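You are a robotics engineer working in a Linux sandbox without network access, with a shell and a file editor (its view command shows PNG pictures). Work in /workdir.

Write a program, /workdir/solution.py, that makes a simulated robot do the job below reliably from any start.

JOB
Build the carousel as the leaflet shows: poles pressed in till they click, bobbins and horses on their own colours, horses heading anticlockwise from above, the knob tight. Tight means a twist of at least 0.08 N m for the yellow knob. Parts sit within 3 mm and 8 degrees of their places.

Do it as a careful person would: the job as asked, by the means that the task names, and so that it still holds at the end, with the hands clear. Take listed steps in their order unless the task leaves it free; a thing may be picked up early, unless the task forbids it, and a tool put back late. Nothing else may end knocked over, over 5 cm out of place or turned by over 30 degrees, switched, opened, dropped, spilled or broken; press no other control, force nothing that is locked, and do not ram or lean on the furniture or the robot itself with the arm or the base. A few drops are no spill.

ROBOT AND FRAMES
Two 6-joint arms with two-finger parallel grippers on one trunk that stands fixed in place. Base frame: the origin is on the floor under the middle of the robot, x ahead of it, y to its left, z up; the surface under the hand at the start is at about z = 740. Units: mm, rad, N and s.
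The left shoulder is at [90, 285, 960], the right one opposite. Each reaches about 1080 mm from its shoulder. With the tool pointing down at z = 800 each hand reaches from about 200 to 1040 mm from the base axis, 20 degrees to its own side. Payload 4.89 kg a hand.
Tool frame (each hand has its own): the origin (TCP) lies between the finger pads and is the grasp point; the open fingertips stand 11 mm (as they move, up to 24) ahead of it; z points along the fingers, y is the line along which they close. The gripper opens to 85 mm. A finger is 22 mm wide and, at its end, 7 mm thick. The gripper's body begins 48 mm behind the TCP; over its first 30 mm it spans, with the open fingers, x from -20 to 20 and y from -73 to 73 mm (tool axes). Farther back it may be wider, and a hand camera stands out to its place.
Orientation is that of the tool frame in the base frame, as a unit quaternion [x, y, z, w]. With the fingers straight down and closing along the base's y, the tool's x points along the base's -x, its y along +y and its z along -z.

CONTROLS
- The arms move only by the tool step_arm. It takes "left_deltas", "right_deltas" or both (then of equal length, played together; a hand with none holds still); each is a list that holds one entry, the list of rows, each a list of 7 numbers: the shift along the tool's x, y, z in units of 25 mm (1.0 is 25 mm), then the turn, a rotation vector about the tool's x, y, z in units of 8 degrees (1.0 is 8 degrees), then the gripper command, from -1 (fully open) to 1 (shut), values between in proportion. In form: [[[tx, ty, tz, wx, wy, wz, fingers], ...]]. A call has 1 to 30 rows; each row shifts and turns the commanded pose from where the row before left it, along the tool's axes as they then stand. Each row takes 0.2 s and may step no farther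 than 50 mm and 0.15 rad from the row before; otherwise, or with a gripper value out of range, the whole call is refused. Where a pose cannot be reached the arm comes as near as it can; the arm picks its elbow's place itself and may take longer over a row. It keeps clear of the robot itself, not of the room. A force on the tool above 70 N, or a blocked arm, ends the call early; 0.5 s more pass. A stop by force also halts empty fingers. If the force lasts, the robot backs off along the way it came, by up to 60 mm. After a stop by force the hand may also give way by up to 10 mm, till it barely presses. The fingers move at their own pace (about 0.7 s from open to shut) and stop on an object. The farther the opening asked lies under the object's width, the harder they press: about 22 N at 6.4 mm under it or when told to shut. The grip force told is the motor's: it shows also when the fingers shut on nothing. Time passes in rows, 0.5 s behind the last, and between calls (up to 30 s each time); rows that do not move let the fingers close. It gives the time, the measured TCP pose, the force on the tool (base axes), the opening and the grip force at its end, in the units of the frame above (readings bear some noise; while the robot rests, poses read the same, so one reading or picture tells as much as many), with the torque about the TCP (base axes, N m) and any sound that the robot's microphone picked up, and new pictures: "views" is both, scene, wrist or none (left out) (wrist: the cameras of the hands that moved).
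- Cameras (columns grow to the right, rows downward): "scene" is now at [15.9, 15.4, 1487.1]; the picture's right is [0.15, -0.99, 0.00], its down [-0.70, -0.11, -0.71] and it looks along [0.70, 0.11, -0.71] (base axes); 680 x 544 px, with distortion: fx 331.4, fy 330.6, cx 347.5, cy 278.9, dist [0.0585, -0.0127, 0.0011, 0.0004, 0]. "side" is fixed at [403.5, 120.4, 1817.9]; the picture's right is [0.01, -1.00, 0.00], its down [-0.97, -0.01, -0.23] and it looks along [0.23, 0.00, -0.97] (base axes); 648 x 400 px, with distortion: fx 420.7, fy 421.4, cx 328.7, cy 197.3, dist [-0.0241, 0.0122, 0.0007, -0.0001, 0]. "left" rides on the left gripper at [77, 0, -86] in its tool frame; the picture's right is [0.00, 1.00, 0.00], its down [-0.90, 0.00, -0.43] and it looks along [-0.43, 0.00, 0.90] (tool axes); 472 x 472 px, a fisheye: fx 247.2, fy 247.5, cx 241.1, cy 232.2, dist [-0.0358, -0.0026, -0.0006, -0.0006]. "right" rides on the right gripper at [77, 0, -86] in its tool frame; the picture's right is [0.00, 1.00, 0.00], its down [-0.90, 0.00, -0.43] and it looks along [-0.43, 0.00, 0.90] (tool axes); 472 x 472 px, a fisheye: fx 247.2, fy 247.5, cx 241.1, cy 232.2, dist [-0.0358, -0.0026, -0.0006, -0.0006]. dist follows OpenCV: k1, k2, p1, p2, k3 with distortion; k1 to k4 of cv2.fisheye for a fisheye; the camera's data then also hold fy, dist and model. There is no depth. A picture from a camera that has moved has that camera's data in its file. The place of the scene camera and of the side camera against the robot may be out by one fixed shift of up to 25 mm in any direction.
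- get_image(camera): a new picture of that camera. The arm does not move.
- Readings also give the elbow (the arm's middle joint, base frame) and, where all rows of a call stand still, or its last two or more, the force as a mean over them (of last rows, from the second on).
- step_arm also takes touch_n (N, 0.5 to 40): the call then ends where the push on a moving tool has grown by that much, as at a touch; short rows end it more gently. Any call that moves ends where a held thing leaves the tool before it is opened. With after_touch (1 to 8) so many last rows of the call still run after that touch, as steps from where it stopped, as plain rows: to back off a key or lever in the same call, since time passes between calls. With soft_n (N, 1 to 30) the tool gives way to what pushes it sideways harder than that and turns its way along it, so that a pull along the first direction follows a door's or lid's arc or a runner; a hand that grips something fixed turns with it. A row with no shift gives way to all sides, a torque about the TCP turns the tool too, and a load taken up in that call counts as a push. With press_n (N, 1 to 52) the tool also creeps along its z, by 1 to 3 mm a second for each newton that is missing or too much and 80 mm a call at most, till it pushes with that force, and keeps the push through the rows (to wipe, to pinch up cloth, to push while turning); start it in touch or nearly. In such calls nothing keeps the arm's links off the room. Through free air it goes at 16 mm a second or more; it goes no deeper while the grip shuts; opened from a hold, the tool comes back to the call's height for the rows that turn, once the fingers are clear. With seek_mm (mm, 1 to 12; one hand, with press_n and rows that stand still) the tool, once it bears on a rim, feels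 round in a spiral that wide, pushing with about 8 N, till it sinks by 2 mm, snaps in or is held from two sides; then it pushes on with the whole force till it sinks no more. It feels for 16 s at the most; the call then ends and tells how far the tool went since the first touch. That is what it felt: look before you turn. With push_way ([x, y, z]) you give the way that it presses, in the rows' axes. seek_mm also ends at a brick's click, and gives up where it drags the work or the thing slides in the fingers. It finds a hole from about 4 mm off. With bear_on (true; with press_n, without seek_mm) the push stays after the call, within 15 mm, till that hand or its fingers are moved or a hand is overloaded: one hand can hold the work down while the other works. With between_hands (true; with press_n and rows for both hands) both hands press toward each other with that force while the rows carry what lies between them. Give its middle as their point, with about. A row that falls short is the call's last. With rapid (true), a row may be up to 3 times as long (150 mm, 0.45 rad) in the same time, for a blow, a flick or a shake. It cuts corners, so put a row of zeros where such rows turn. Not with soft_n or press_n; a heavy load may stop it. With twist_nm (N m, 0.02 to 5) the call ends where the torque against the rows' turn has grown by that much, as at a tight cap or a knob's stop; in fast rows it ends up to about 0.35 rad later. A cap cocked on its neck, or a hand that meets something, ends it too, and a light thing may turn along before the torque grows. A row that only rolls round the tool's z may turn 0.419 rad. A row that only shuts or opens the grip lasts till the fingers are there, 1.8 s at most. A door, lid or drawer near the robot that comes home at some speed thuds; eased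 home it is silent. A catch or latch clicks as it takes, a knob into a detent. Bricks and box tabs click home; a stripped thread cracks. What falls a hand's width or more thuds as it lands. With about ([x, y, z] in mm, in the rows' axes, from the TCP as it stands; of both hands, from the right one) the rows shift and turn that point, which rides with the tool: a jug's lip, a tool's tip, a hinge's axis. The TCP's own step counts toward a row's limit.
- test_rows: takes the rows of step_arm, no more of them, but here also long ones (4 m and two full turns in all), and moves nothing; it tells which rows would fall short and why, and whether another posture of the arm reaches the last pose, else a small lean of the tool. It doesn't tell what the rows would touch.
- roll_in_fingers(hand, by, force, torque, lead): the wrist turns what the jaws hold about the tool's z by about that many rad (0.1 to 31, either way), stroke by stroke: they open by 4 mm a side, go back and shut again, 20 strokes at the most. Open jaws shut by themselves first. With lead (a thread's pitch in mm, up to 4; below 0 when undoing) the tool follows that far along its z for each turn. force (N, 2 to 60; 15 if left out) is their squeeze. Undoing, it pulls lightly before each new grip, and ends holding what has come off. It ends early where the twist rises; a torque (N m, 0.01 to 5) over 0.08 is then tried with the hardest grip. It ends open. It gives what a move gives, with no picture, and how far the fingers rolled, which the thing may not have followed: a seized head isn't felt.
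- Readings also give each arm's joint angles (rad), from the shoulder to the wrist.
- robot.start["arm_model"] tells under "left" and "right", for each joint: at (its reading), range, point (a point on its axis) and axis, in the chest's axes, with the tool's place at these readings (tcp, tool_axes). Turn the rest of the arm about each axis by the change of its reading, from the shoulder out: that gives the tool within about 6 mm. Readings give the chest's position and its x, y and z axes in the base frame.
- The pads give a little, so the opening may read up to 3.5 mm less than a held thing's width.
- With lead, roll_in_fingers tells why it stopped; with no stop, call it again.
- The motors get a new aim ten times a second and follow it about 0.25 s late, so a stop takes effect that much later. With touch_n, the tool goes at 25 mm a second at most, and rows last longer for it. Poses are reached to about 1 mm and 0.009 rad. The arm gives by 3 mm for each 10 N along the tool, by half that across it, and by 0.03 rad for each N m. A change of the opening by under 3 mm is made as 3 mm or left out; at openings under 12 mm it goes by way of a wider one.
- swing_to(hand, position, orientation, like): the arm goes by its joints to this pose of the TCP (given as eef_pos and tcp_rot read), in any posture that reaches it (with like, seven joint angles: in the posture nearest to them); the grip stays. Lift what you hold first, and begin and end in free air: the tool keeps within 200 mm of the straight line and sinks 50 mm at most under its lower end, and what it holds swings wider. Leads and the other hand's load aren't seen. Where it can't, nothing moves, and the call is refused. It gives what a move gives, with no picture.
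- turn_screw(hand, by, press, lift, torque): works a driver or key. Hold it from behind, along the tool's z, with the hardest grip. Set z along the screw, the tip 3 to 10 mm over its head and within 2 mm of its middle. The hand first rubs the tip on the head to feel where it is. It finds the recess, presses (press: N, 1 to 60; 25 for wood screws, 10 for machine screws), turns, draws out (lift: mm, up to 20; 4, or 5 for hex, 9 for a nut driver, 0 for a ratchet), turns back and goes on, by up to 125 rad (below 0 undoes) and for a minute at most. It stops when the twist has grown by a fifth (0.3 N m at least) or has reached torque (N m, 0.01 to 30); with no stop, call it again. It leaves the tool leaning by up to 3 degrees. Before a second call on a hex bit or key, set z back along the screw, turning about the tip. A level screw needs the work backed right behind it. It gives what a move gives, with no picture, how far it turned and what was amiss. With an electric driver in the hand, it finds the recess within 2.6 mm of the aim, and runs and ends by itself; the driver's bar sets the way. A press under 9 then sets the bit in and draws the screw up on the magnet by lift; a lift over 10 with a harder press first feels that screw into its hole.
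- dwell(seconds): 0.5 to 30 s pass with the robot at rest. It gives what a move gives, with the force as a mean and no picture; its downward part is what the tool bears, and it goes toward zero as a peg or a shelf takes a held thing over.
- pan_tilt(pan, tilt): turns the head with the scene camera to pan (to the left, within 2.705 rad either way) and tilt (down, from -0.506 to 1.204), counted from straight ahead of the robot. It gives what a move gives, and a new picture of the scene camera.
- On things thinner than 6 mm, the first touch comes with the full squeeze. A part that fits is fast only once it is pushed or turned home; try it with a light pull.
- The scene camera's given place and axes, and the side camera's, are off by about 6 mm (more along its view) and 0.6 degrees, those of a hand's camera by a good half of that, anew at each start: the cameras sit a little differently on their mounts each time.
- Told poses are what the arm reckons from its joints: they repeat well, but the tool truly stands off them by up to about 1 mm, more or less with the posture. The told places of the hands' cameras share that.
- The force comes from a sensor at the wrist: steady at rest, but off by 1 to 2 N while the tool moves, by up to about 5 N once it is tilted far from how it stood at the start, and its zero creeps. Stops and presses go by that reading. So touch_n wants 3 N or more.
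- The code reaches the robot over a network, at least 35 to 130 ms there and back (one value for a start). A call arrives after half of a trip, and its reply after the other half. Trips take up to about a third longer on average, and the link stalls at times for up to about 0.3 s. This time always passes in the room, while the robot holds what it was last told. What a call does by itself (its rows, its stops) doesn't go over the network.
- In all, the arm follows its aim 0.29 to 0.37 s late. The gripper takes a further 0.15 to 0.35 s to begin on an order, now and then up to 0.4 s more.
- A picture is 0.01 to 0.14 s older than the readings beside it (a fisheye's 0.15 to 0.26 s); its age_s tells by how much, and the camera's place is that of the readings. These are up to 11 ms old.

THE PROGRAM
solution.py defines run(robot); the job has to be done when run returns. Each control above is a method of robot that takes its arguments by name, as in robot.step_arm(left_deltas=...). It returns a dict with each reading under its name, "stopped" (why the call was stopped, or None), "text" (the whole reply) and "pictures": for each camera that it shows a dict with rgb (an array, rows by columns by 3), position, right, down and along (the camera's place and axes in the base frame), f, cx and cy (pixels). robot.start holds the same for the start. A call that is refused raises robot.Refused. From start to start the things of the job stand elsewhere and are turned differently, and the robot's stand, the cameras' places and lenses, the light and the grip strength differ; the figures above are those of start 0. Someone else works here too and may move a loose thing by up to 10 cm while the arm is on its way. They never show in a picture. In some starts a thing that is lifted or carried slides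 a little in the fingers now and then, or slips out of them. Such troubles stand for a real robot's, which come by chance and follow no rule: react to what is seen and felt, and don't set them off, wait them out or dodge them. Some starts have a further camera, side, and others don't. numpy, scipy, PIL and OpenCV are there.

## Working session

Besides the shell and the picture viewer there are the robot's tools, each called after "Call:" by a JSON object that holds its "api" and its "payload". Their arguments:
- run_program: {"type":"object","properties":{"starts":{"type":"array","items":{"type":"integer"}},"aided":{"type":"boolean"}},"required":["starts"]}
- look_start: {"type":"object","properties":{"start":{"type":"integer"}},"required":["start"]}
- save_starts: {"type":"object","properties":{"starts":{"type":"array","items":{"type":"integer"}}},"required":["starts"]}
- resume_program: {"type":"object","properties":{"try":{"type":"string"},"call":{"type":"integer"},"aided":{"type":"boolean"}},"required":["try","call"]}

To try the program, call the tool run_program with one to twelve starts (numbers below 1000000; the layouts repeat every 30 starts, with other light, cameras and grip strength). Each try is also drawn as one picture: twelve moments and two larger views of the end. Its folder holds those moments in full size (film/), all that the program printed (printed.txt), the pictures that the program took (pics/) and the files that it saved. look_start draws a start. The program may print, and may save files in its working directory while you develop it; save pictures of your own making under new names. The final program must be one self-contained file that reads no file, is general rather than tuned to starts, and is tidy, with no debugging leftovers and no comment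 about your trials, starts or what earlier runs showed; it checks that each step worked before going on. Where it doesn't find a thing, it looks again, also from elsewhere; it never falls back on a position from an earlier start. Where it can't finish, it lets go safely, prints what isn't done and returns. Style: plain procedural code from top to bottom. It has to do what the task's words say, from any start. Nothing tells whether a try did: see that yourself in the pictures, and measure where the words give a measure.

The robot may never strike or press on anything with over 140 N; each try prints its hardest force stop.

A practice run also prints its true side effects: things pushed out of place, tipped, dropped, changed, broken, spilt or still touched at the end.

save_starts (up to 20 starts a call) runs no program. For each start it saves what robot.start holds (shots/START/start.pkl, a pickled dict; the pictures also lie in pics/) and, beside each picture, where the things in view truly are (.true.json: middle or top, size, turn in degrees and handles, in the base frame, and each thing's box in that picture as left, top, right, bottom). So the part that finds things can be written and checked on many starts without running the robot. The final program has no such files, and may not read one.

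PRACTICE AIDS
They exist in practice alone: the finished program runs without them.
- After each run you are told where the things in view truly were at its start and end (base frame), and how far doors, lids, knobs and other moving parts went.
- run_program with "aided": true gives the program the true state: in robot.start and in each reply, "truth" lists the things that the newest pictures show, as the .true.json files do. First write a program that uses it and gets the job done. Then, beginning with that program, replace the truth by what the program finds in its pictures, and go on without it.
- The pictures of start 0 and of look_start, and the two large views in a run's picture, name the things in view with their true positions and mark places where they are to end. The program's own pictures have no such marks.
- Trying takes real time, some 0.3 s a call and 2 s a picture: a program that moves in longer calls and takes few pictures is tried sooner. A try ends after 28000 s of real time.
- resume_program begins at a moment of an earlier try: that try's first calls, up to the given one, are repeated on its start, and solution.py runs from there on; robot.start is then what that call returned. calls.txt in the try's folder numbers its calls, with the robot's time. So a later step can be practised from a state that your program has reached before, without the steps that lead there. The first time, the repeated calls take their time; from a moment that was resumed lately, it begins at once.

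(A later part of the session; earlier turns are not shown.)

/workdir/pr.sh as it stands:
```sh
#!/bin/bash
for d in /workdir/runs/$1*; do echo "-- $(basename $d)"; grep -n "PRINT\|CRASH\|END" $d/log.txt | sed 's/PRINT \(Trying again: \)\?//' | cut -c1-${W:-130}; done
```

Call:
{"api": "run_program", "payload": {"starts": [38,42,44,45,46,47,48,50,52,53], "aided": false}}

```text
start 38: the program ran to its end; ended at 2002 s after 977 calls; force stops 0; side effects: none; picture: runs/022_start38/film.png
truly, at the start (base frame, mm): carousel foot middle [784.0, -90.0, 853.0], turned 84.0 degrees; carousel turntable middle [789.0, 121.0, 758.0], turned -90.0 degrees; centre column middle [678.0, 289.0, 792.0], turned -98.0 degrees; red bobbin middle [598.0, -312.0, 750.0], turned 27.0 degrees; red horse middle [877.0, 302.0, 769.0], turned 81.0 degrees; yellow bobbin middle [584.0, -355.0, 761.0], turned -92.0 degrees; yellow horse middle [558.0, -30.0, 769.0], turned -117.0 degrees; green bobbin middle [644.0, -95.0, 753.0], turned 24.0 degrees; green horse middle [585.0, 283.0, 769.0], turned -80.0 degrees; purple bobbin middle [555.0, -540.0, 758.0], turned 128.0 degrees; purple horse middle [626.0, 386.0, 769.0], turned 129.0 degrees; orange bobbin middle [558.0, -121.0, 755.0], turned 15.0 degrees; orange horse middle [560.0, 183.0, 769.0], turned 65.0 degrees; striped canopy middle [804.0, -308.0, 766.0], turned -83.0 degrees; white pole middle [661.0, -467.0, 805.0], turned -100.0 degrees; white pole middle [699.0, -474.0, 805.0], turned -100.0 degrees
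truly, at the end (base frame, mm): carousel foot middle [784.0, -89.0, 853.0], turned 85.0 degrees; carousel turntable middle [785.0, -90.0, 777.0], turned -94.0 degrees; centre column middle [784.0, -90.0, 848.0], turned -108.0 degrees; red bobbin middle [715.0, -84.0, 795.0], turned 31.0 degrees; red horse middle [715.0, -86.0, 821.0], turned -93.0 degrees; yellow bobbin middle [758.0, -154.0, 806.0], turned -54.0 degrees; yellow horse middle [760.0, -155.0, 843.0], turned -22.0 degrees; green bobbin middle [839.0, -135.0, 798.0], turned -17.0 degrees; green horse middle [839.0, -133.0, 827.0], turned 52.0 degrees; purple bobbin middle [844.0, -53.0, 803.0], turned -161.0 degrees; purple horse middle [843.0, -50.0, 837.0], turned 122.0 degrees; orange bobbin middle [768.0, -22.0, 801.0], turned 53.0 degrees; orange horse middle [765.0, -22.0, 832.0], turned -166.0 degrees; striped canopy middle [784.0, -89.0, 926.0], turned -64.0 degrees; white pole middle [715.0, -85.0, 832.0], turned -44.0 degrees; white pole middle [758.0, -154.0, 832.0], turned -52.0 degrees
The carousel is built.

start 42: the program ran to its end; ended at 1686 s after 729 calls; force stops 0; side effects: none; picture: runs/022_start42/film.png
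truly, at the start (base frame, mm): carousel foot middle [709.0, 10.0, 853.0], turned 91.0 degrees; carousel turntable middle [727.0, 213.0, 758.0], turned 1.0 degrees; centre column middle [837.0, 366.0, 792.0], turned 16.0 degrees; red bobbin middle [580.0, -84.0, 750.0], turned 11.0 degrees; red horse middle [510.0, 92.0, 769.0], turned 9.0 degrees; yellow bobbin middle [567.0, -458.0, 761.0], turned 132.0 degrees; yellow horse middle [562.0, -7.0, 769.0], turned -79.0 degrees; green bobbin middle [492.0, 154.0, 753.0], turned 167.0 degrees; green horse middle [702.0, 385.0, 769.0], turned -82.0 degrees; purple bobbin middle [539.0, -334.0, 758.0], turned 146.0 degrees; purple horse middle [522.0, -100.0, 769.0], turned 118.0 degrees; orange bobbin middle [600.0, -148.0, 755.0], turned -29.0 degrees; orange horse middle [588.0, 412.0, 769.0], turned -117.0 degrees; striped canopy middle [851.0, -206.0, 766.0], turned 98.0 degrees; white pole middle [662.0, -408.0, 805.0], turned -79.0 degrees; white pole middle [699.0, -400.0, 805.0], turned -79.0 degrees
truly, at the end (base frame, mm): carousel foot middle [709.0, 11.0, 853.0], turned 90.0 degrees; carousel turntable middle [709.0, 11.0, 777.0], turned -26.0 degrees; centre column middle [709.0, 11.0, 848.0], turned -21.0 degrees; red bobbin middle [678.0, -51.0, 795.0], turned -10.0 degrees; red horse middle [680.0, -52.0, 821.0], turned -25.0 degrees; yellow bobbin middle [758.0, -38.0, 806.0], turned 128.0 degrees; yellow horse middle [760.0, -36.0, 843.0], turned 48.0 degrees; green bobbin middle [770.0, 44.0, 798.0], turned -145.0 degrees; green horse middle [769.0, 45.0, 827.0], turned 118.0 degrees; purple bobbin middle [697.0, 81.0, 803.0], turned 143.0 degrees; purple horse middle [695.0, 80.0, 837.0],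 turned -170.0 degrees; orange bobbin middle [640.0, 21.0, 801.0], turned -16.0 degrees; orange horse middle [640.0, 20.0, 832.0], turned -98.0 degrees; striped canopy middle [709.0, 11.0, 926.0], turned 103.0 degrees; white pole middle [678.0, -51.0, 832.0], turned -82.0 degrees; white pole middle [759.0, -38.0, 832.0], turned -69.0 degrees
The carousel is built.

start 44: the program ran to its end; ended at 1804 s after 798 calls; force stops 0; side effects: none; picture: runs/022_start44/film.png
truly, at the start (base frame, mm): carousel foot middle [803.0, -102.0, 853.0], turned -98.0 degrees; carousel turntable middle [764.0, 140.0, 758.0], turned -177.0 degrees; centre column middle [624.0, 225.0, 792.0], turned -84.0 degrees; red bobbin middle [759.0, -571.0, 750.0], turned -86.0 degrees; red horse middle [588.0, -143.0, 769.0], turned -173.0 degrees; yellow bobbin middle [628.0, -388.0, 761.0], turned -22.0 degrees; yellow horse middle [622.0, 59.0, 769.0], turned 105.0 degrees; green bobbin middle [648.0, -490.0, 753.0], turned -111.0 degrees; green horse middle [735.0, 402.0, 769.0], turned 178.0 degrees; purple bobbin middle [712.0, -366.0, 758.0], turned 176.0 degrees; purple horse middle [597.0, 346.0, 769.0], turned 131.0 degrees; orange bobbin middle [628.0, -314.0, 755.0], turned 9.0 degrees; orange horse middle [803.0, 346.0, 769.0], turned -87.0 degrees; striped canopy middle [853.0, -315.0, 766.0], turned -179.0 degrees; white pole middle [715.0, -467.0, 805.0], turned -88.0 degrees; white pole middle [753.0, -466.0, 805.0], turned -88.0 degrees
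truly, at the end (base frame, mm): carousel foot middle [803.0, -102.0, 853.0], turned -98.0 degrees; carousel turntable middle [804.0, -102.0, 777.0], turned 168.0 degrees; centre column middle [804.0, -102.0, 848.0], turned -109.0 degrees; red bobbin middle [819.0, -35.0, 795.0], turned -40.0 degrees; red horse middle [816.0, -33.0, 821.0], turned 168.0 degrees; yellow bobbin middle [744.0, -68.0, 806.0], turned 15.0 degrees; yellow horse middle [742.0, -69.0, 843.0], turned -120.0 degrees; green bobbin middle [751.0, -149.0, 798.0], turned -85.0 degrees; green horse middle [753.0, -151.0, 827.0], turned -49.0 degrees; purple bobbin middle [832.0, -166.0, 803.0], turned 155.0 degrees; purple horse middle [834.0, -166.0, 837.0], turned 26.0 degrees; orange bobbin middle [874.0, -95.0, 801.0], turned 134.0 degrees; orange horse middle [873.0, -93.0, 832.0], turned 96.0 degrees; striped canopy middle [804.0, -102.0, 926.0], turned -142.0 degrees; white pole middle [819.0, -34.0, 832.0], turned -61.0 degrees; white pole middle [743.0, -67.0, 832.0], turned -70.0 degrees
The carousel is built.

start 45: the program ran to its end; ended at 1607 s after 681 calls; force stops 0; side effects: none; picture: runs/022_start45/film.png
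truly, at the start (base frame, mm): carousel foot middle [736.0, -32.0, 853.0], turned -90.0 degrees; carousel turntable middle [729.0, 219.0, 758.0], turned -9.0 degrees; centre column middle [568.0, 96.0, 792.0], turned -16.0 degrees; red bobbin middle [649.0, -208.0, 750.0], turned 155.0 degrees; red horse middle [520.0, -59.0, 769.0], turned -93.0 degrees; yellow bobbin middle [620.0, -280.0, 761.0], turned -154.0 degrees; yellow horse middle [586.0, 26.0, 769.0], turned -5.0 degrees; green bobbin middle [568.0, -29.0, 753.0], turned 137.0 degrees; green horse middle [525.0, 413.0, 769.0], turned 63.0 degrees; purple bobbin middle [613.0, -114.0, 758.0], turned 18.0 degrees; purple horse middle [553.0, 189.0, 769.0], turned -172.0 degrees; orange bobbin middle [560.0, -303.0, 755.0], turned -43.0 degrees; orange horse middle [570.0, 275.0, 769.0], turned -125.0 degrees; striped canopy middle [803.0, -244.0, 766.0], turned -82.0 degrees; white pole middle [640.0, -433.0, 805.0], turned -108.0 degrees; white pole middle [676.0, -445.0, 805.0], turned -108.0 degrees
truly, at the end (base frame, mm): carousel foot middle [736.0, -32.0, 853.0], turned -91.0 degrees; carousel turntable middle [735.0, -32.0, 777.0], turned -31.0 degrees; centre column middle [736.0, -33.0, 848.0], turned -42.0 degrees; red bobbin middle [700.0, -92.0, 795.0], turned 163.0 degrees; red horse middle [701.0, -93.0, 821.0], turned -31.0 degrees; yellow bobbin middle [782.0, -86.0, 806.0], turned -157.0 degrees; yellow horse middle [783.0, -84.0, 843.0], turned 43.0 degrees; green bobbin middle [800.0, -5.0, 798.0], turned 139.0 degrees; green horse middle [799.0, -2.0, 827.0], turned 113.0 degrees; purple bobbin middle [729.0, 37.0, 803.0], turned 45.0 degrees; purple horse middle [727.0, 37.0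, 837.0], turned -174.0 degrees; orange bobbin middle [667.0, -17.0, 801.0], turned -15.0 degrees; orange horse middle [666.0, -19.0, 832.0], turned -103.0 degrees; striped canopy middle [735.0, -32.0, 926.0], turned -61.0 degrees; white pole middle [699.0, -93.0, 832.0], turned -81.0 degrees; white pole middle [781.0, -85.0, 832.0], turned -89.0 degrees
The carousel is built.

start 46: the program ran to its end; ended at 1713 s after 781 calls; force stops 0; side effects: none; picture: runs/022_start46/film.png
truly, at the start (base frame, mm): carousel foot middle [696.0, -100.0, 853.0], turned -86.0 degrees; carousel turntable middle [671.0, 139.0, 758.0], turned -84.0 degrees; centre column middle [688.0, 400.0, 792.0], turned 107.0 degrees; red bobbin middle [444.0, -341.0, 750.0], turned -80.0 degrees; red horse middle [469.0, 385.0, 769.0], turned 91.0 degrees; yellow bobbin middle [517.0, -359.0, 761.0], turned -76.0 degrees; yellow horse middle [512.0, -271.0, 769.0], turned -32.0 degrees; green bobbin middle [403.0, -271.0, 753.0], turned -123.0 degrees; green horse middle [486.0, 161.0, 769.0], turned 103.0 degrees; purple bobbin middle [431.0, -470.0, 758.0], turned -78.0 degrees; purple horse middle [454.0, -194.0, 769.0], turned 142.0 degrees; orange bobbin middle [448.0, -566.0, 755.0], turned 21.0 degrees; orange horse middle [454.0, -66.0, 769.0], turned -155.0 degrees; striped canopy middle [796.0, -315.0, 766.0], turned 174.0 degrees; white pole middle [497.0, -438.0, 805.0], turned -91.0 degrees; white pole middle [535.0, -439.0, 805.0], turned -91.0 degrees
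truly, at the end (base frame, mm): carousel foot middle [696.0, -100.0, 853.0], turned -87.0 degrees; carousel turntable middle [696.0, -100.0, 777.0], turned -115.0 degrees; centre column middle [696.0, -100.0, 848.0], turned 71.0 degrees; red bobbin middle [633.0, -71.0, 795.0], turned -18.0 degrees; red horse middle [632.0, -72.0, 821.0], turned -114.0 degrees; yellow bobbin middle [648.0, -152.0, 806.0], turned -75.0 degrees; yellow horse middle [649.0, -153.0, 843.0], turned -44.0 degrees; green bobbin middle [729.0, -161.0, 798.0], turned -146.0 degrees; green horse middle [731.0, -161.0, 827.0], turned 32.0 degrees; purple bobbin middle [764.0, -88.0, 803.0], turned 0.0 degrees; purple horse middle [764.0, -85.0, 837.0], turned 102.0 degrees; orange bobbin middle [704.0, -31.0, 801.0], turned 60.0 degrees; orange horse middle [703.0, -31.0, 832.0], turned 173.0 degrees; striped canopy middle [696.0, -100.0, 926.0], turned -161.0 degrees; white pole middle [730.0, -162.0, 832.0], turned -102.0 degrees; white pole middle [765.0, -87.0, 832.0], turned -69.0 degrees
The carousel is built.

start 47: the program ran to its end; ended at 1662 s after 715 calls; force stops 0; side effects: none; picture: runs/022_start47/film.png
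truly, at the start (base frame, mm): carousel foot middle [753.0, -58.0, 853.0], turned -19.0 degrees; carousel turntable middle [784.0, 201.0, 758.0], turned -1.0 degrees; centre column middle [818.0, 366.0, 792.0], turned 79.0 degrees; red bobbin middle [530.0, -459.0, 750.0], turned 18.0 degrees; red horse middle [617.0, 447.0, 769.0], turned -82.0 degrees; yellow bobbin middle [676.0, -521.0, 761.0], turned 147.0 degrees; yellow horse middle [558.0, 192.0, 769.0], turned 82.0 degrees; green bobbin middle [636.0, -235.0, 753.0], turned 42.0 degrees; green horse middle [743.0, 393.0, 769.0], turned -8.0 degrees; purple bobbin middle [680.0, -294.0, 758.0], turned 115.0 degrees; purple horse middle [565.0, -72.0, 769.0], turned -56.0 degrees; orange bobbin middle [623.0, -454.0, 755.0], turned 96.0 degrees; orange horse middle [585.0, 37.0, 769.0], turned 40.0 degrees; striped canopy middle [834.0, -310.0, 766.0], turned -93.0 degrees; white pole middle [786.0, -518.0, 805.0], turned -74.0 degrees; white pole middle [822.0, -507.0, 805.0], turned -74.0 degrees
truly, at the end (base frame, mm): carousel foot middle [754.0, -58.0, 853.0], turned -20.0 degrees; carousel turntable middle [754.0, -58.0, 777.0], turned -36.0 degrees; centre column middle [754.0, -58.0, 848.0], turned 40.0 degrees; red bobbin middle [713.0, -115.0, 795.0], turned 60.0 degrees; red horse middle [714.0, -116.0, 821.0], turned -34.0 degrees; yellow bobbin middle [794.0, -115.0, 806.0], turned 146.0 degrees; yellow horse middle [796.0, -114.0, 843.0], turned 38.0 degrees; green bobbin middle [820.0, -37.0, 798.0], turned 100.0 degrees; green horse middle [819.0, -35.0, 827.0], turned 110.0 degrees; purple bobbin middle [754.0, 12.0, 803.0], turned 147.0 degrees; purple horse middle [751.0, 12.0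, 837.0], turned 180.0 degrees; orange bobbin middle [687.0, -36.0, 801.0], turned 129.0 degrees; orange horse middle [687.0, -39.0, 832.0], turned -109.0 degrees; striped canopy middle [755.0, -58.0, 926.0], turned -82.0 degrees; white pole middle [821.0, -37.0, 832.0], turned -42.0 degrees; white pole middle [754.0, 12.0, 832.0], turned -30.0 degrees
The carousel is built.

start 48: the program ran to its end; ended at 1720 s after 762 calls; force stops 0; side effects: none; picture: runs/022_start48/film.png
truly, at the start (base frame, mm): carousel foot middle [796.0, -94.0, 853.0], turned -97.0 degrees; carousel turntable middle [822.0, 162.0, 758.0], turned -70.0 degrees; centre column middle [922.0, 378.0, 792.0], turned 54.0 degrees; red bobbin middle [653.0, -303.0, 750.0], turned -103.0 degrees; red horse middle [619.0, 212.0, 769.0], turned 9.0 degrees; yellow bobbin middle [669.0, -85.0, 761.0], turned -66.0 degrees; yellow horse middle [601.0, 116.0, 769.0], turned -153.0 degrees; green bobbin middle [596.0, -272.0, 753.0], turned -155.0 degrees; green horse middle [616.0, 283.0, 769.0], turned -153.0 degrees; purple bobbin middle [977.0, -491.0, 758.0], turned 171.0 degrees; purple horse middle [592.0, -187.0, 769.0], turned -172.0 degrees; orange bobbin middle [595.0, -38.0, 755.0], turned 145.0 degrees; orange horse middle [762.0, 417.0, 769.0], turned -89.0 degrees; striped canopy middle [792.0, -315.0, 766.0], turned -85.0 degrees; white pole middle [717.0, -527.0, 805.0], turned -71.0 degrees; white pole middle [752.0, -514.0, 805.0], turned -71.0 degrees
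truly, at the end (base frame, mm): carousel foot middle [796.0, -94.0, 853.0], turned -97.0 degrees; carousel turntable middle [795.0, -94.0, 777.0], turned -89.0 degrees; centre column middle [795.0, -94.0, 848.0], turned 22.0 degrees; red bobbin middle [725.0, -95.0, 795.0], turned -164.0 degrees; red horse middle [725.0, -97.0, 821.0], turned -87.0 degrees; yellow bobbin middle [775.0, -161.0, 806.0], turned -56.0 degrees; yellow horse middle [776.0, -161.0, 843.0], turned -16.0 degrees; green horse middle [853.0, -132.0, 827.0], turned 55.0 degrees; purple bobbin middle [851.0, -52.0, 803.0], turned 153.0 degrees; purple horse middle [849.0, -50.0, 837.0], turned 129.0 degrees; orange bobbin middle [772.0, -28.0, 801.0], turned 171.0 degrees; orange horse middle [770.0, -28.0, 832.0], turned -161.0 degrees; striped canopy middle [795.0, -94.0, 926.0], turned -59.0 degrees; white pole middle [725.0, -95.0, 832.0], turned -39.0 degrees; white pole middle [775.0, -161.0, 832.0], turned -48.0 degrees; white pole middle [852.0, -134.0, 832.0], turned -75.0 degrees
The carousel is built.

start 50: the program ran to its end; ended at 1791 s after 825 calls; force stops 0; side effects: none; picture: runs/022_start50/film.png
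truly, at the start (base frame, mm): carousel foot middle [618.0, 6.0, 853.0], turned -87.0 degrees; carousel turntable middle [665.0, 250.0, 758.0], turned -70.0 degrees; centre column middle [733.0, 464.0, 792.0], turned -57.0 degrees; red bobbin middle [512.0, -173.0, 750.0], turned -10.0 degrees; red horse middle [478.0, 249.0, 769.0], turned -8.0 degrees; yellow bobbin middle [464.0, -118.0, 761.0], turned -34.0 degrees; yellow horse middle [466.0, 111.0, 769.0], turned -174.0 degrees; green bobbin middle [776.0, -63.0, 753.0], turned 25.0 degrees; green horse middle [469.0, 360.0, 769.0], turned -136.0 degrees; purple bobbin middle [820.0, -345.0, 758.0], turned -86.0 degrees; purple horse middle [448.0, 34.0, 769.0], turned 58.0 degrees; orange bobbin middle [521.0, -275.0, 755.0], turned -126.0 degrees; orange horse middle [484.0, 182.0, 769.0], turned -47.0 degrees; striped canopy middle [672.0, -204.0, 766.0], turned -177.0 degrees; white pole middle [486.0, -373.0, 805.0], turned -84.0 degrees; white pole middle [524.0, -369.0, 805.0], turned -84.0 degrees
truly, at the end (base frame, mm): carousel foot middle [617.0, 6.0, 853.0], turned -87.0 degrees; carousel turntable middle [617.0, 6.0, 777.0], turned -89.0 degrees; centre column middle [617.0, 6.0, 848.0], turned -97.0 degrees; red bobbin middle [547.0, 6.0, 795.0], turned -19.0 degrees; red horse middle [547.0, 3.0, 821.0], turned -90.0 degrees; yellow bobbin middle [596.0, -60.0, 806.0], turned -33.0 degrees; yellow horse middle [598.0, -61.0, 843.0], turned -18.0 degrees; green bobbin middle [673.0, -34.0, 798.0], turned 2.0 degrees; green horse middle [676.0, -32.0, 827.0], turned 55.0 degrees; purple bobbin middle [672.0, 48.0, 803.0], turned -78.0 degrees; purple horse middle [671.0, 51.0, 837.0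], turned 127.0 degrees; orange bobbin middle [593.0, 73.0, 801.0], turned -101.0 degrees; orange horse middle [592.0, 72.0, 832.0], turned -160.0 degrees; striped canopy middle [617.0, 6.0, 926.0], turned -160.0 degrees; white pole middle [547.0, 5.0, 832.0], turned -50.0 degrees; white pole middle [596.0, -61.0, 832.0], turned -47.0 degrees
The carousel is built.

start 52: the program ran to its end; ended at 1681 s after 675 calls; force stops 0; side effects: none; picture: runs/022_start52/film.png
truly, at the start (base frame, mm): carousel foot middle [623.0, 28.0, 853.0], turned -88.0 degrees; carousel turntable middle [697.0, 304.0, 758.0], turned 89.0 degrees; centre column middle [526.0, 525.0, 792.0], turned 107.0 degrees; red bobbin middle [782.0, 34.0, 750.0], turned -115.0 degrees; red horse middle [429.0, 70.0, 769.0], turned 117.0 degrees; yellow bobbin middle [502.0, -441.0, 761.0], turned 41.0 degrees; yellow horse middle [443.0, 242.0, 769.0], turned 114.0 degrees; green bobbin middle [513.0, -384.0, 753.0], turned 8.0 degrees; green horse middle [633.0, 484.0, 769.0], turned 97.0 degrees; purple bobbin middle [421.0, -242.0, 758.0], turned -110.0 degrees; purple horse middle [467.0, -31.0, 769.0], turned 126.0 degrees; orange bobbin middle [449.0, -303.0, 755.0], turned -1.0 degrees; orange horse middle [456.0, 149.0, 769.0], turned -20.0 degrees; striped canopy middle [643.0, -187.0, 766.0], turned -83.0 degrees; white pole middle [628.0, -376.0, 805.0], turned -91.0 degrees; white pole middle [666.0, -377.0, 805.0], turned -91.0 degrees
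truly, at the end (base frame, mm): carousel foot middle [624.0, 27.0, 853.0], turned -87.0 degrees; carousel turntable middle [624.0, 28.0, 777.0], turned 71.0 degrees; centre column middle [624.0, 27.0, 848.0], turned 54.0 degrees; red bobbin middle [689.0, 4.0, 795.0], turned -158.0 degrees; red horse middle [690.0, 8.0, 821.0], turned 71.0 degrees; yellow bobbin middle [666.0, 83.0, 806.0], turned 92.0 degrees; yellow horse middle [664.0, 85.0, 843.0], turned 143.0 degrees; green bobbin middle [583.0, 85.0, 798.0], turned 47.0 degrees; green horse middle [582.0, 83.0, 827.0], turned -143.0 degrees; purple bobbin middle [556.0, 7.0, 803.0], turned -107.0 degrees; purple horse middle [558.0, 5.0, 837.0], turned -73.0 degrees; orange bobbin middle [623.0, -43.0, 801.0], turned 32.0 degrees; orange horse middle [624.0, -42.0, 832.0], turned 0.0 degrees; striped canopy middle [624.0, 27.0, 926.0], turned -59.0 degrees; white pole middle [690.0, 5.0, 832.0], turned -60.0 degrees; white pole middle [666.0, 83.0, 832.0], turned -47.0 degrees
The carousel is built.

start 53: the program ran to its end; ended at 1822 s after 834 calls; force stops 0; side effects: none; picture: runs/022_start53/film.png
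truly, at the start (base frame, mm): carousel foot middle [757.0, -40.0, 853.0], turned -90.0 degrees; carousel turntable middle [749.0, 186.0, 758.0], turned -108.0 degrees; centre column middle [691.0, 456.0, 792.0], turned 59.0 degrees; red bobbin middle [517.0, 182.0, 750.0], turned 12.0 degrees; red horse middle [671.0, 378.0, 769.0], turned -113.0 degrees; yellow bobbin middle [551.0, -178.0, 761.0], turned 39.0 degrees; yellow horse middle [549.0, -108.0, 769.0], turned -37.0 degrees; green bobbin middle [596.0, -514.0, 753.0], turned 55.0 degrees; green horse middle [759.0, 382.0, 769.0], turned -63.0 degrees; purple bobbin middle [541.0, -494.0, 758.0], turned 33.0 degrees; purple horse middle [574.0, 79.0, 769.0], turned -176.0 degrees; orange bobbin middle [569.0, 5.0, 755.0], turned -132.0 degrees; orange horse middle [853.0, 407.0, 769.0], turned -60.0 degrees; striped canopy middle [732.0, -259.0, 766.0], turned -89.0 degrees; white pole middle [671.0, -417.0, 805.0], turned -89.0 degrees; white pole middle [709.0, -416.0, 805.0], turned -89.0 degrees
truly, at the end (base frame, mm): carousel foot middle [758.0, -41.0, 853.0], turned -91.0 degrees; carousel turntable middle [757.0, -41.0, 777.0], turned -131.0 degrees; centre column middle [757.0, -41.0, 848.0], turned 7.0 degrees; red bobbin middle [704.0, 5.0, 795.0], turned -21.0 degrees; red horse middle [703.0, 4.0, 821.0], turned -131.0 degrees; yellow bobbin middle [697.0, -77.0, 806.0], turned 31.0 degrees; yellow horse middle [698.0, -78.0, 843.0], turned -58.0 degrees; green bobbin middle [772.0, -109.0, 798.0], turned 142.0 degrees; green horse middle [774.0, -109.0, 827.0], turned 14.0 degrees; purple bobbin middle [827.0, -47.0, 803.0], turned 104.0 degrees; purple horse middle [826.0, -45.0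, 837.0], turned 84.0 degrees; orange bobbin middle [784.0, 23.0, 801.0], turned -75.0 degrees; orange horse middle [783.0, 24.0, 832.0], turned 157.0 degrees; striped canopy middle [758.0, -41.0, 926.0], turned -81.0 degrees; white pole middle [704.0, 5.0, 832.0], turned -81.0 degrees; white pole middle [697.0, -77.0, 832.0], turned -89.0 degrees
The carousel is built.
```

```bash
cd /workdir; ./pr.sh 022; grep -h "tighten" runs/022*/log.txt | grep -i "torque\|twist" | cut -c1-330 | tail -20
```

```text
-- 022_start38
691:not where it was: rack.
850:the purple horse did not go on.
857:the purple horse is not quite where it was.
1040:The carousel is built.
1042:END real 2191 cpu 134
-- 022_start42
437:the purple bobbin slipped out of the fingers.
481:not where it was: purple bobbin.
810:The carousel is built.
812:END real 1736 cpu 124
-- 022_start44
867:The carousel is built.
869:END real 1815 cpu 128
-- 022_start45
749:The carousel is built.
751:END real 1666 cpu 128
-- 022_start46
656:the purple horse did not go on.
816:The carousel is built.
819:END real 1827 cpu 114
-- 022_start47
775:The carousel is built.
777:END real 1777 cpu 119
-- 022_start48
784:not where it was: knob.
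824:The carousel is built.
826:END real 1803 cpu 130
-- 022_start50
607:the red horse did not go on.
864:The carousel is built.
866:END real 1915 cpu 122
-- 022_start52
749:The carousel is built.
751:END real 1671 cpu 114
-- 022_start53
614:the red horse did not go on.
877:The carousel is built.
879:END real 1975 cpu 126
#677 t1574 mount/tighten l 0 {'hand': 'left', 'by': 31, 'force': 20, 'torque': 0.15, 'lead': 1.25} [736.8 -32.4 985.6] F [ 1.7 -0.4 -0.2] Mz 0.000 w 44.1 g 0.1 fingers rolled: 15.708 | strokes: 6
#678 t1598 mount/tighten l 0 {'hand': 'left', 'by': 31, 'force': 20, 'torque': 0.15, 'lead': 1.25} [735.6 -32.3 985.3] F [ 1.4 -0.3  0.2] Mz 0.000 w 44.1 g 0.0 fingers rolled: 0.663 | strokes: 2 | stopped: the twist at the wrist rose to the torque asked for
#775 t1615 mount/tighten l 0 {'hand': 'left', 'by': 31, 'force': 20, 'torque': 0.15, 'lead': 1.25} [ 696.4 -100.1  986.8] F [ 0.2  0.4 -0.1] Mz -0.020 w 44.4 g 0.1 fingers rolled: 15.708 | strokes: 6
#776 t1678 mount/tighten l 0 {'hand': 'left', 'by': 31, 'force': 20, 'torque': 0.15, 'lead': 1.25} [ 696.3 -100.2  983.9] F [0.2 0.4 0.2] Mz -0.010 w 44.0 g 0.1 fingers rolled: 15.533 | strokes: 6
#777 t1702 mount/tighten l 0 {'hand': 'left', 'by': 31, 'force': 20, 'torque': 0.15, 'lead': 1.25} [ 696.2 -100.   983.8] F [ 0.8  0.6 -0.2] Mz 0.000 w 43.5 g 0.1 fingers rolled: 1.187 | strokes: 3 | stopped: the twist at the wrist rose to the torque asked for
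#710 t1565 mount/tighten l 0 {'hand': 'left', 'by': 31, 'force': 20, 'torque': 0.15, 'lead': 1.25} [754.4 -57.5 985.6] F [-1.2 -0.4 -0.2] Mz 0.000 w 44.1 g 0.0 fingers rolled: 15.708 | strokes: 6
#711 t1629 mount/tighten l 0 {'hand': 'left', 'by': 31, 'force': 20, 'torque': 0.15, 'lead': 1.25} [755.2 -57.5 983.3] F [-0.9 -0.2 -0.4] Mz 0.000 w 44.1 g 0.1 fingers rolled: 15.708 | strokes: 6
#712 t1652 mount/tighten l 0 {'hand': 'left', 'by': 31, 'force': 20, 'torque': 0.15, 'lead': 1.25} [753.9 -57.6 983.5] F [-0.8  0.   0. ] Mz 0.020 w 44.1 g 0.1 fingers rolled: 0.681 | strokes: 2 | stopped: the twist at the wrist rose to the torque asked for
#757 t1624 mount/tighten r 0 {'hand': 'right', 'by': 31, 'force': 20, 'torque': 0.15, 'lead': 1.25} [795.4 -94.6 987.8] F [ 0.4 -0.5 -0.5] Mz 0.010 w 44.4 g 0.1 fingers rolled: 15.533 | strokes: 6
#758 t1687 mount/tighten r 0 {'hand': 'right', 'by': 31, 'force': 20, 'torque': 0.15, 'lead': 1.25} [795.5 -94.4 984.4] F [ 0.1 -0.3 -0.3] Mz 0.030 w 44.4 g 0.0 fingers rolled: 15.708 | strokes: 6
#759 t1711 mount/tighten r 0 {'hand': 'right', 'by': 31, 'force': 20, 'torque': 0.15, 'lead': 1.25} [795.6 -94.2 984.1] F [ 0.3 -0.2 -0.4] Mz 0.010 w 44.4 g 0.1 fingers rolled: 1.379 | strokes: 3 | stopped: the twist at the wrist rose to the torque asked for
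#820 t1693 mount/tighten l 0 {'hand': 'left', 'by': 31, 'force': 20, 'torque': 0.15, 'lead': 1.25} [616.5   6.5 988.2] F [-1.1  0.3 -1.4] Mz 0.010 w 44.4 g 0.0 fingers rolled: 15.533 | strokes: 6
#821 t1758 mount/tighten l 0 {'hand': 'left', 'by': 31, 'force': 20, 'torque': 0.15, 'lead': 1.25} [616.7   6.6 986.1] F [-0.1  0.3 -1.7] Mz 0.010 w 44.4 g 0.0 fingers rolled: 15.708 | strokes: 6
#822 t1782 mount/tighten l 0 {'hand': 'left', 'by': 31, 'force': 20, 'torque': 0.15, 'lead': 1.25} [616.5   6.6 986.3] F [-0.1  0.7 -1.3] Mz 0.020 w 44.0 g 0.0 fingers rolled: 0.663 | strokes: 2 | stopped: the twist at the wrist rose to the torque asked for
#670 t1581 mount/tighten l 0 {'hand': 'left', 'by': 31, 'force': 20, 'torque': 0.15, 'lead': 1.25} [624.9  27.3 988.2] F [-1.  -0.8 -0.8] Mz 0.000 w 44.1 g 0.0 fingers rolled: 15.708 | strokes: 6
#671 t1647 mount/tighten l 0 {'hand': 'left', 'by': 31, 'force': 20, 'torque': 0.15, 'lead': 1.25} [624.6  27.3 985.9] F [-1.  -1.  -0.6] Mz 0.000 w 44.1 g 0.0 fingers rolled: 15.708 | strokes: 6
#672 t1672 mount/tighten l 0 {'hand': 'left', 'by': 31, 'force': 20, 'torque': 0.15, 'lead': 1.25} [624.5  27.1 985.8] F [-1.1 -0.9 -0.9] Mz 0.000 w 43.7 g 0.0 fingers rolled: 0.646 | strokes: 2 | stopped: the twist at the wrist rose to the torque asked for
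#829 t1726 mount/tighten l 0 {'hand': 'left', 'by': 31, 'force': 20, 'torque': 0.15, 'lead': 1.25} [758.1 -41.  986. ] F [ 0.3 -0.6  0.4] Mz 0.010 w 44.4 g 0.0 fingers rolled: 15.533 | strokes: 6
#830 t1789 mount/tighten l 0 {'hand': 'left', 'by': 31, 'force': 20, 'torque': 0.15, 'lead': 1.25} [757.5 -41.3 982.9] F [0.2 0.6 0.3] Mz -0.010 w 44.4 g 0.1 fingers rolled: 15.708 | strokes: 6
#831 t1812 mount/tighten l 0 {'hand': 'left', 'by': 31, 'force': 20, 'torque': 0.15, 'lead': 1.25} [757.5 -41.5 982.6] F [ 0.1  1.  -0.8] Mz -0.010 w 44.0 g 0.1 fingers rolled: 0.681 | strokes: 2 | stopped: the twist at the wrist rose to the torque asked for
```

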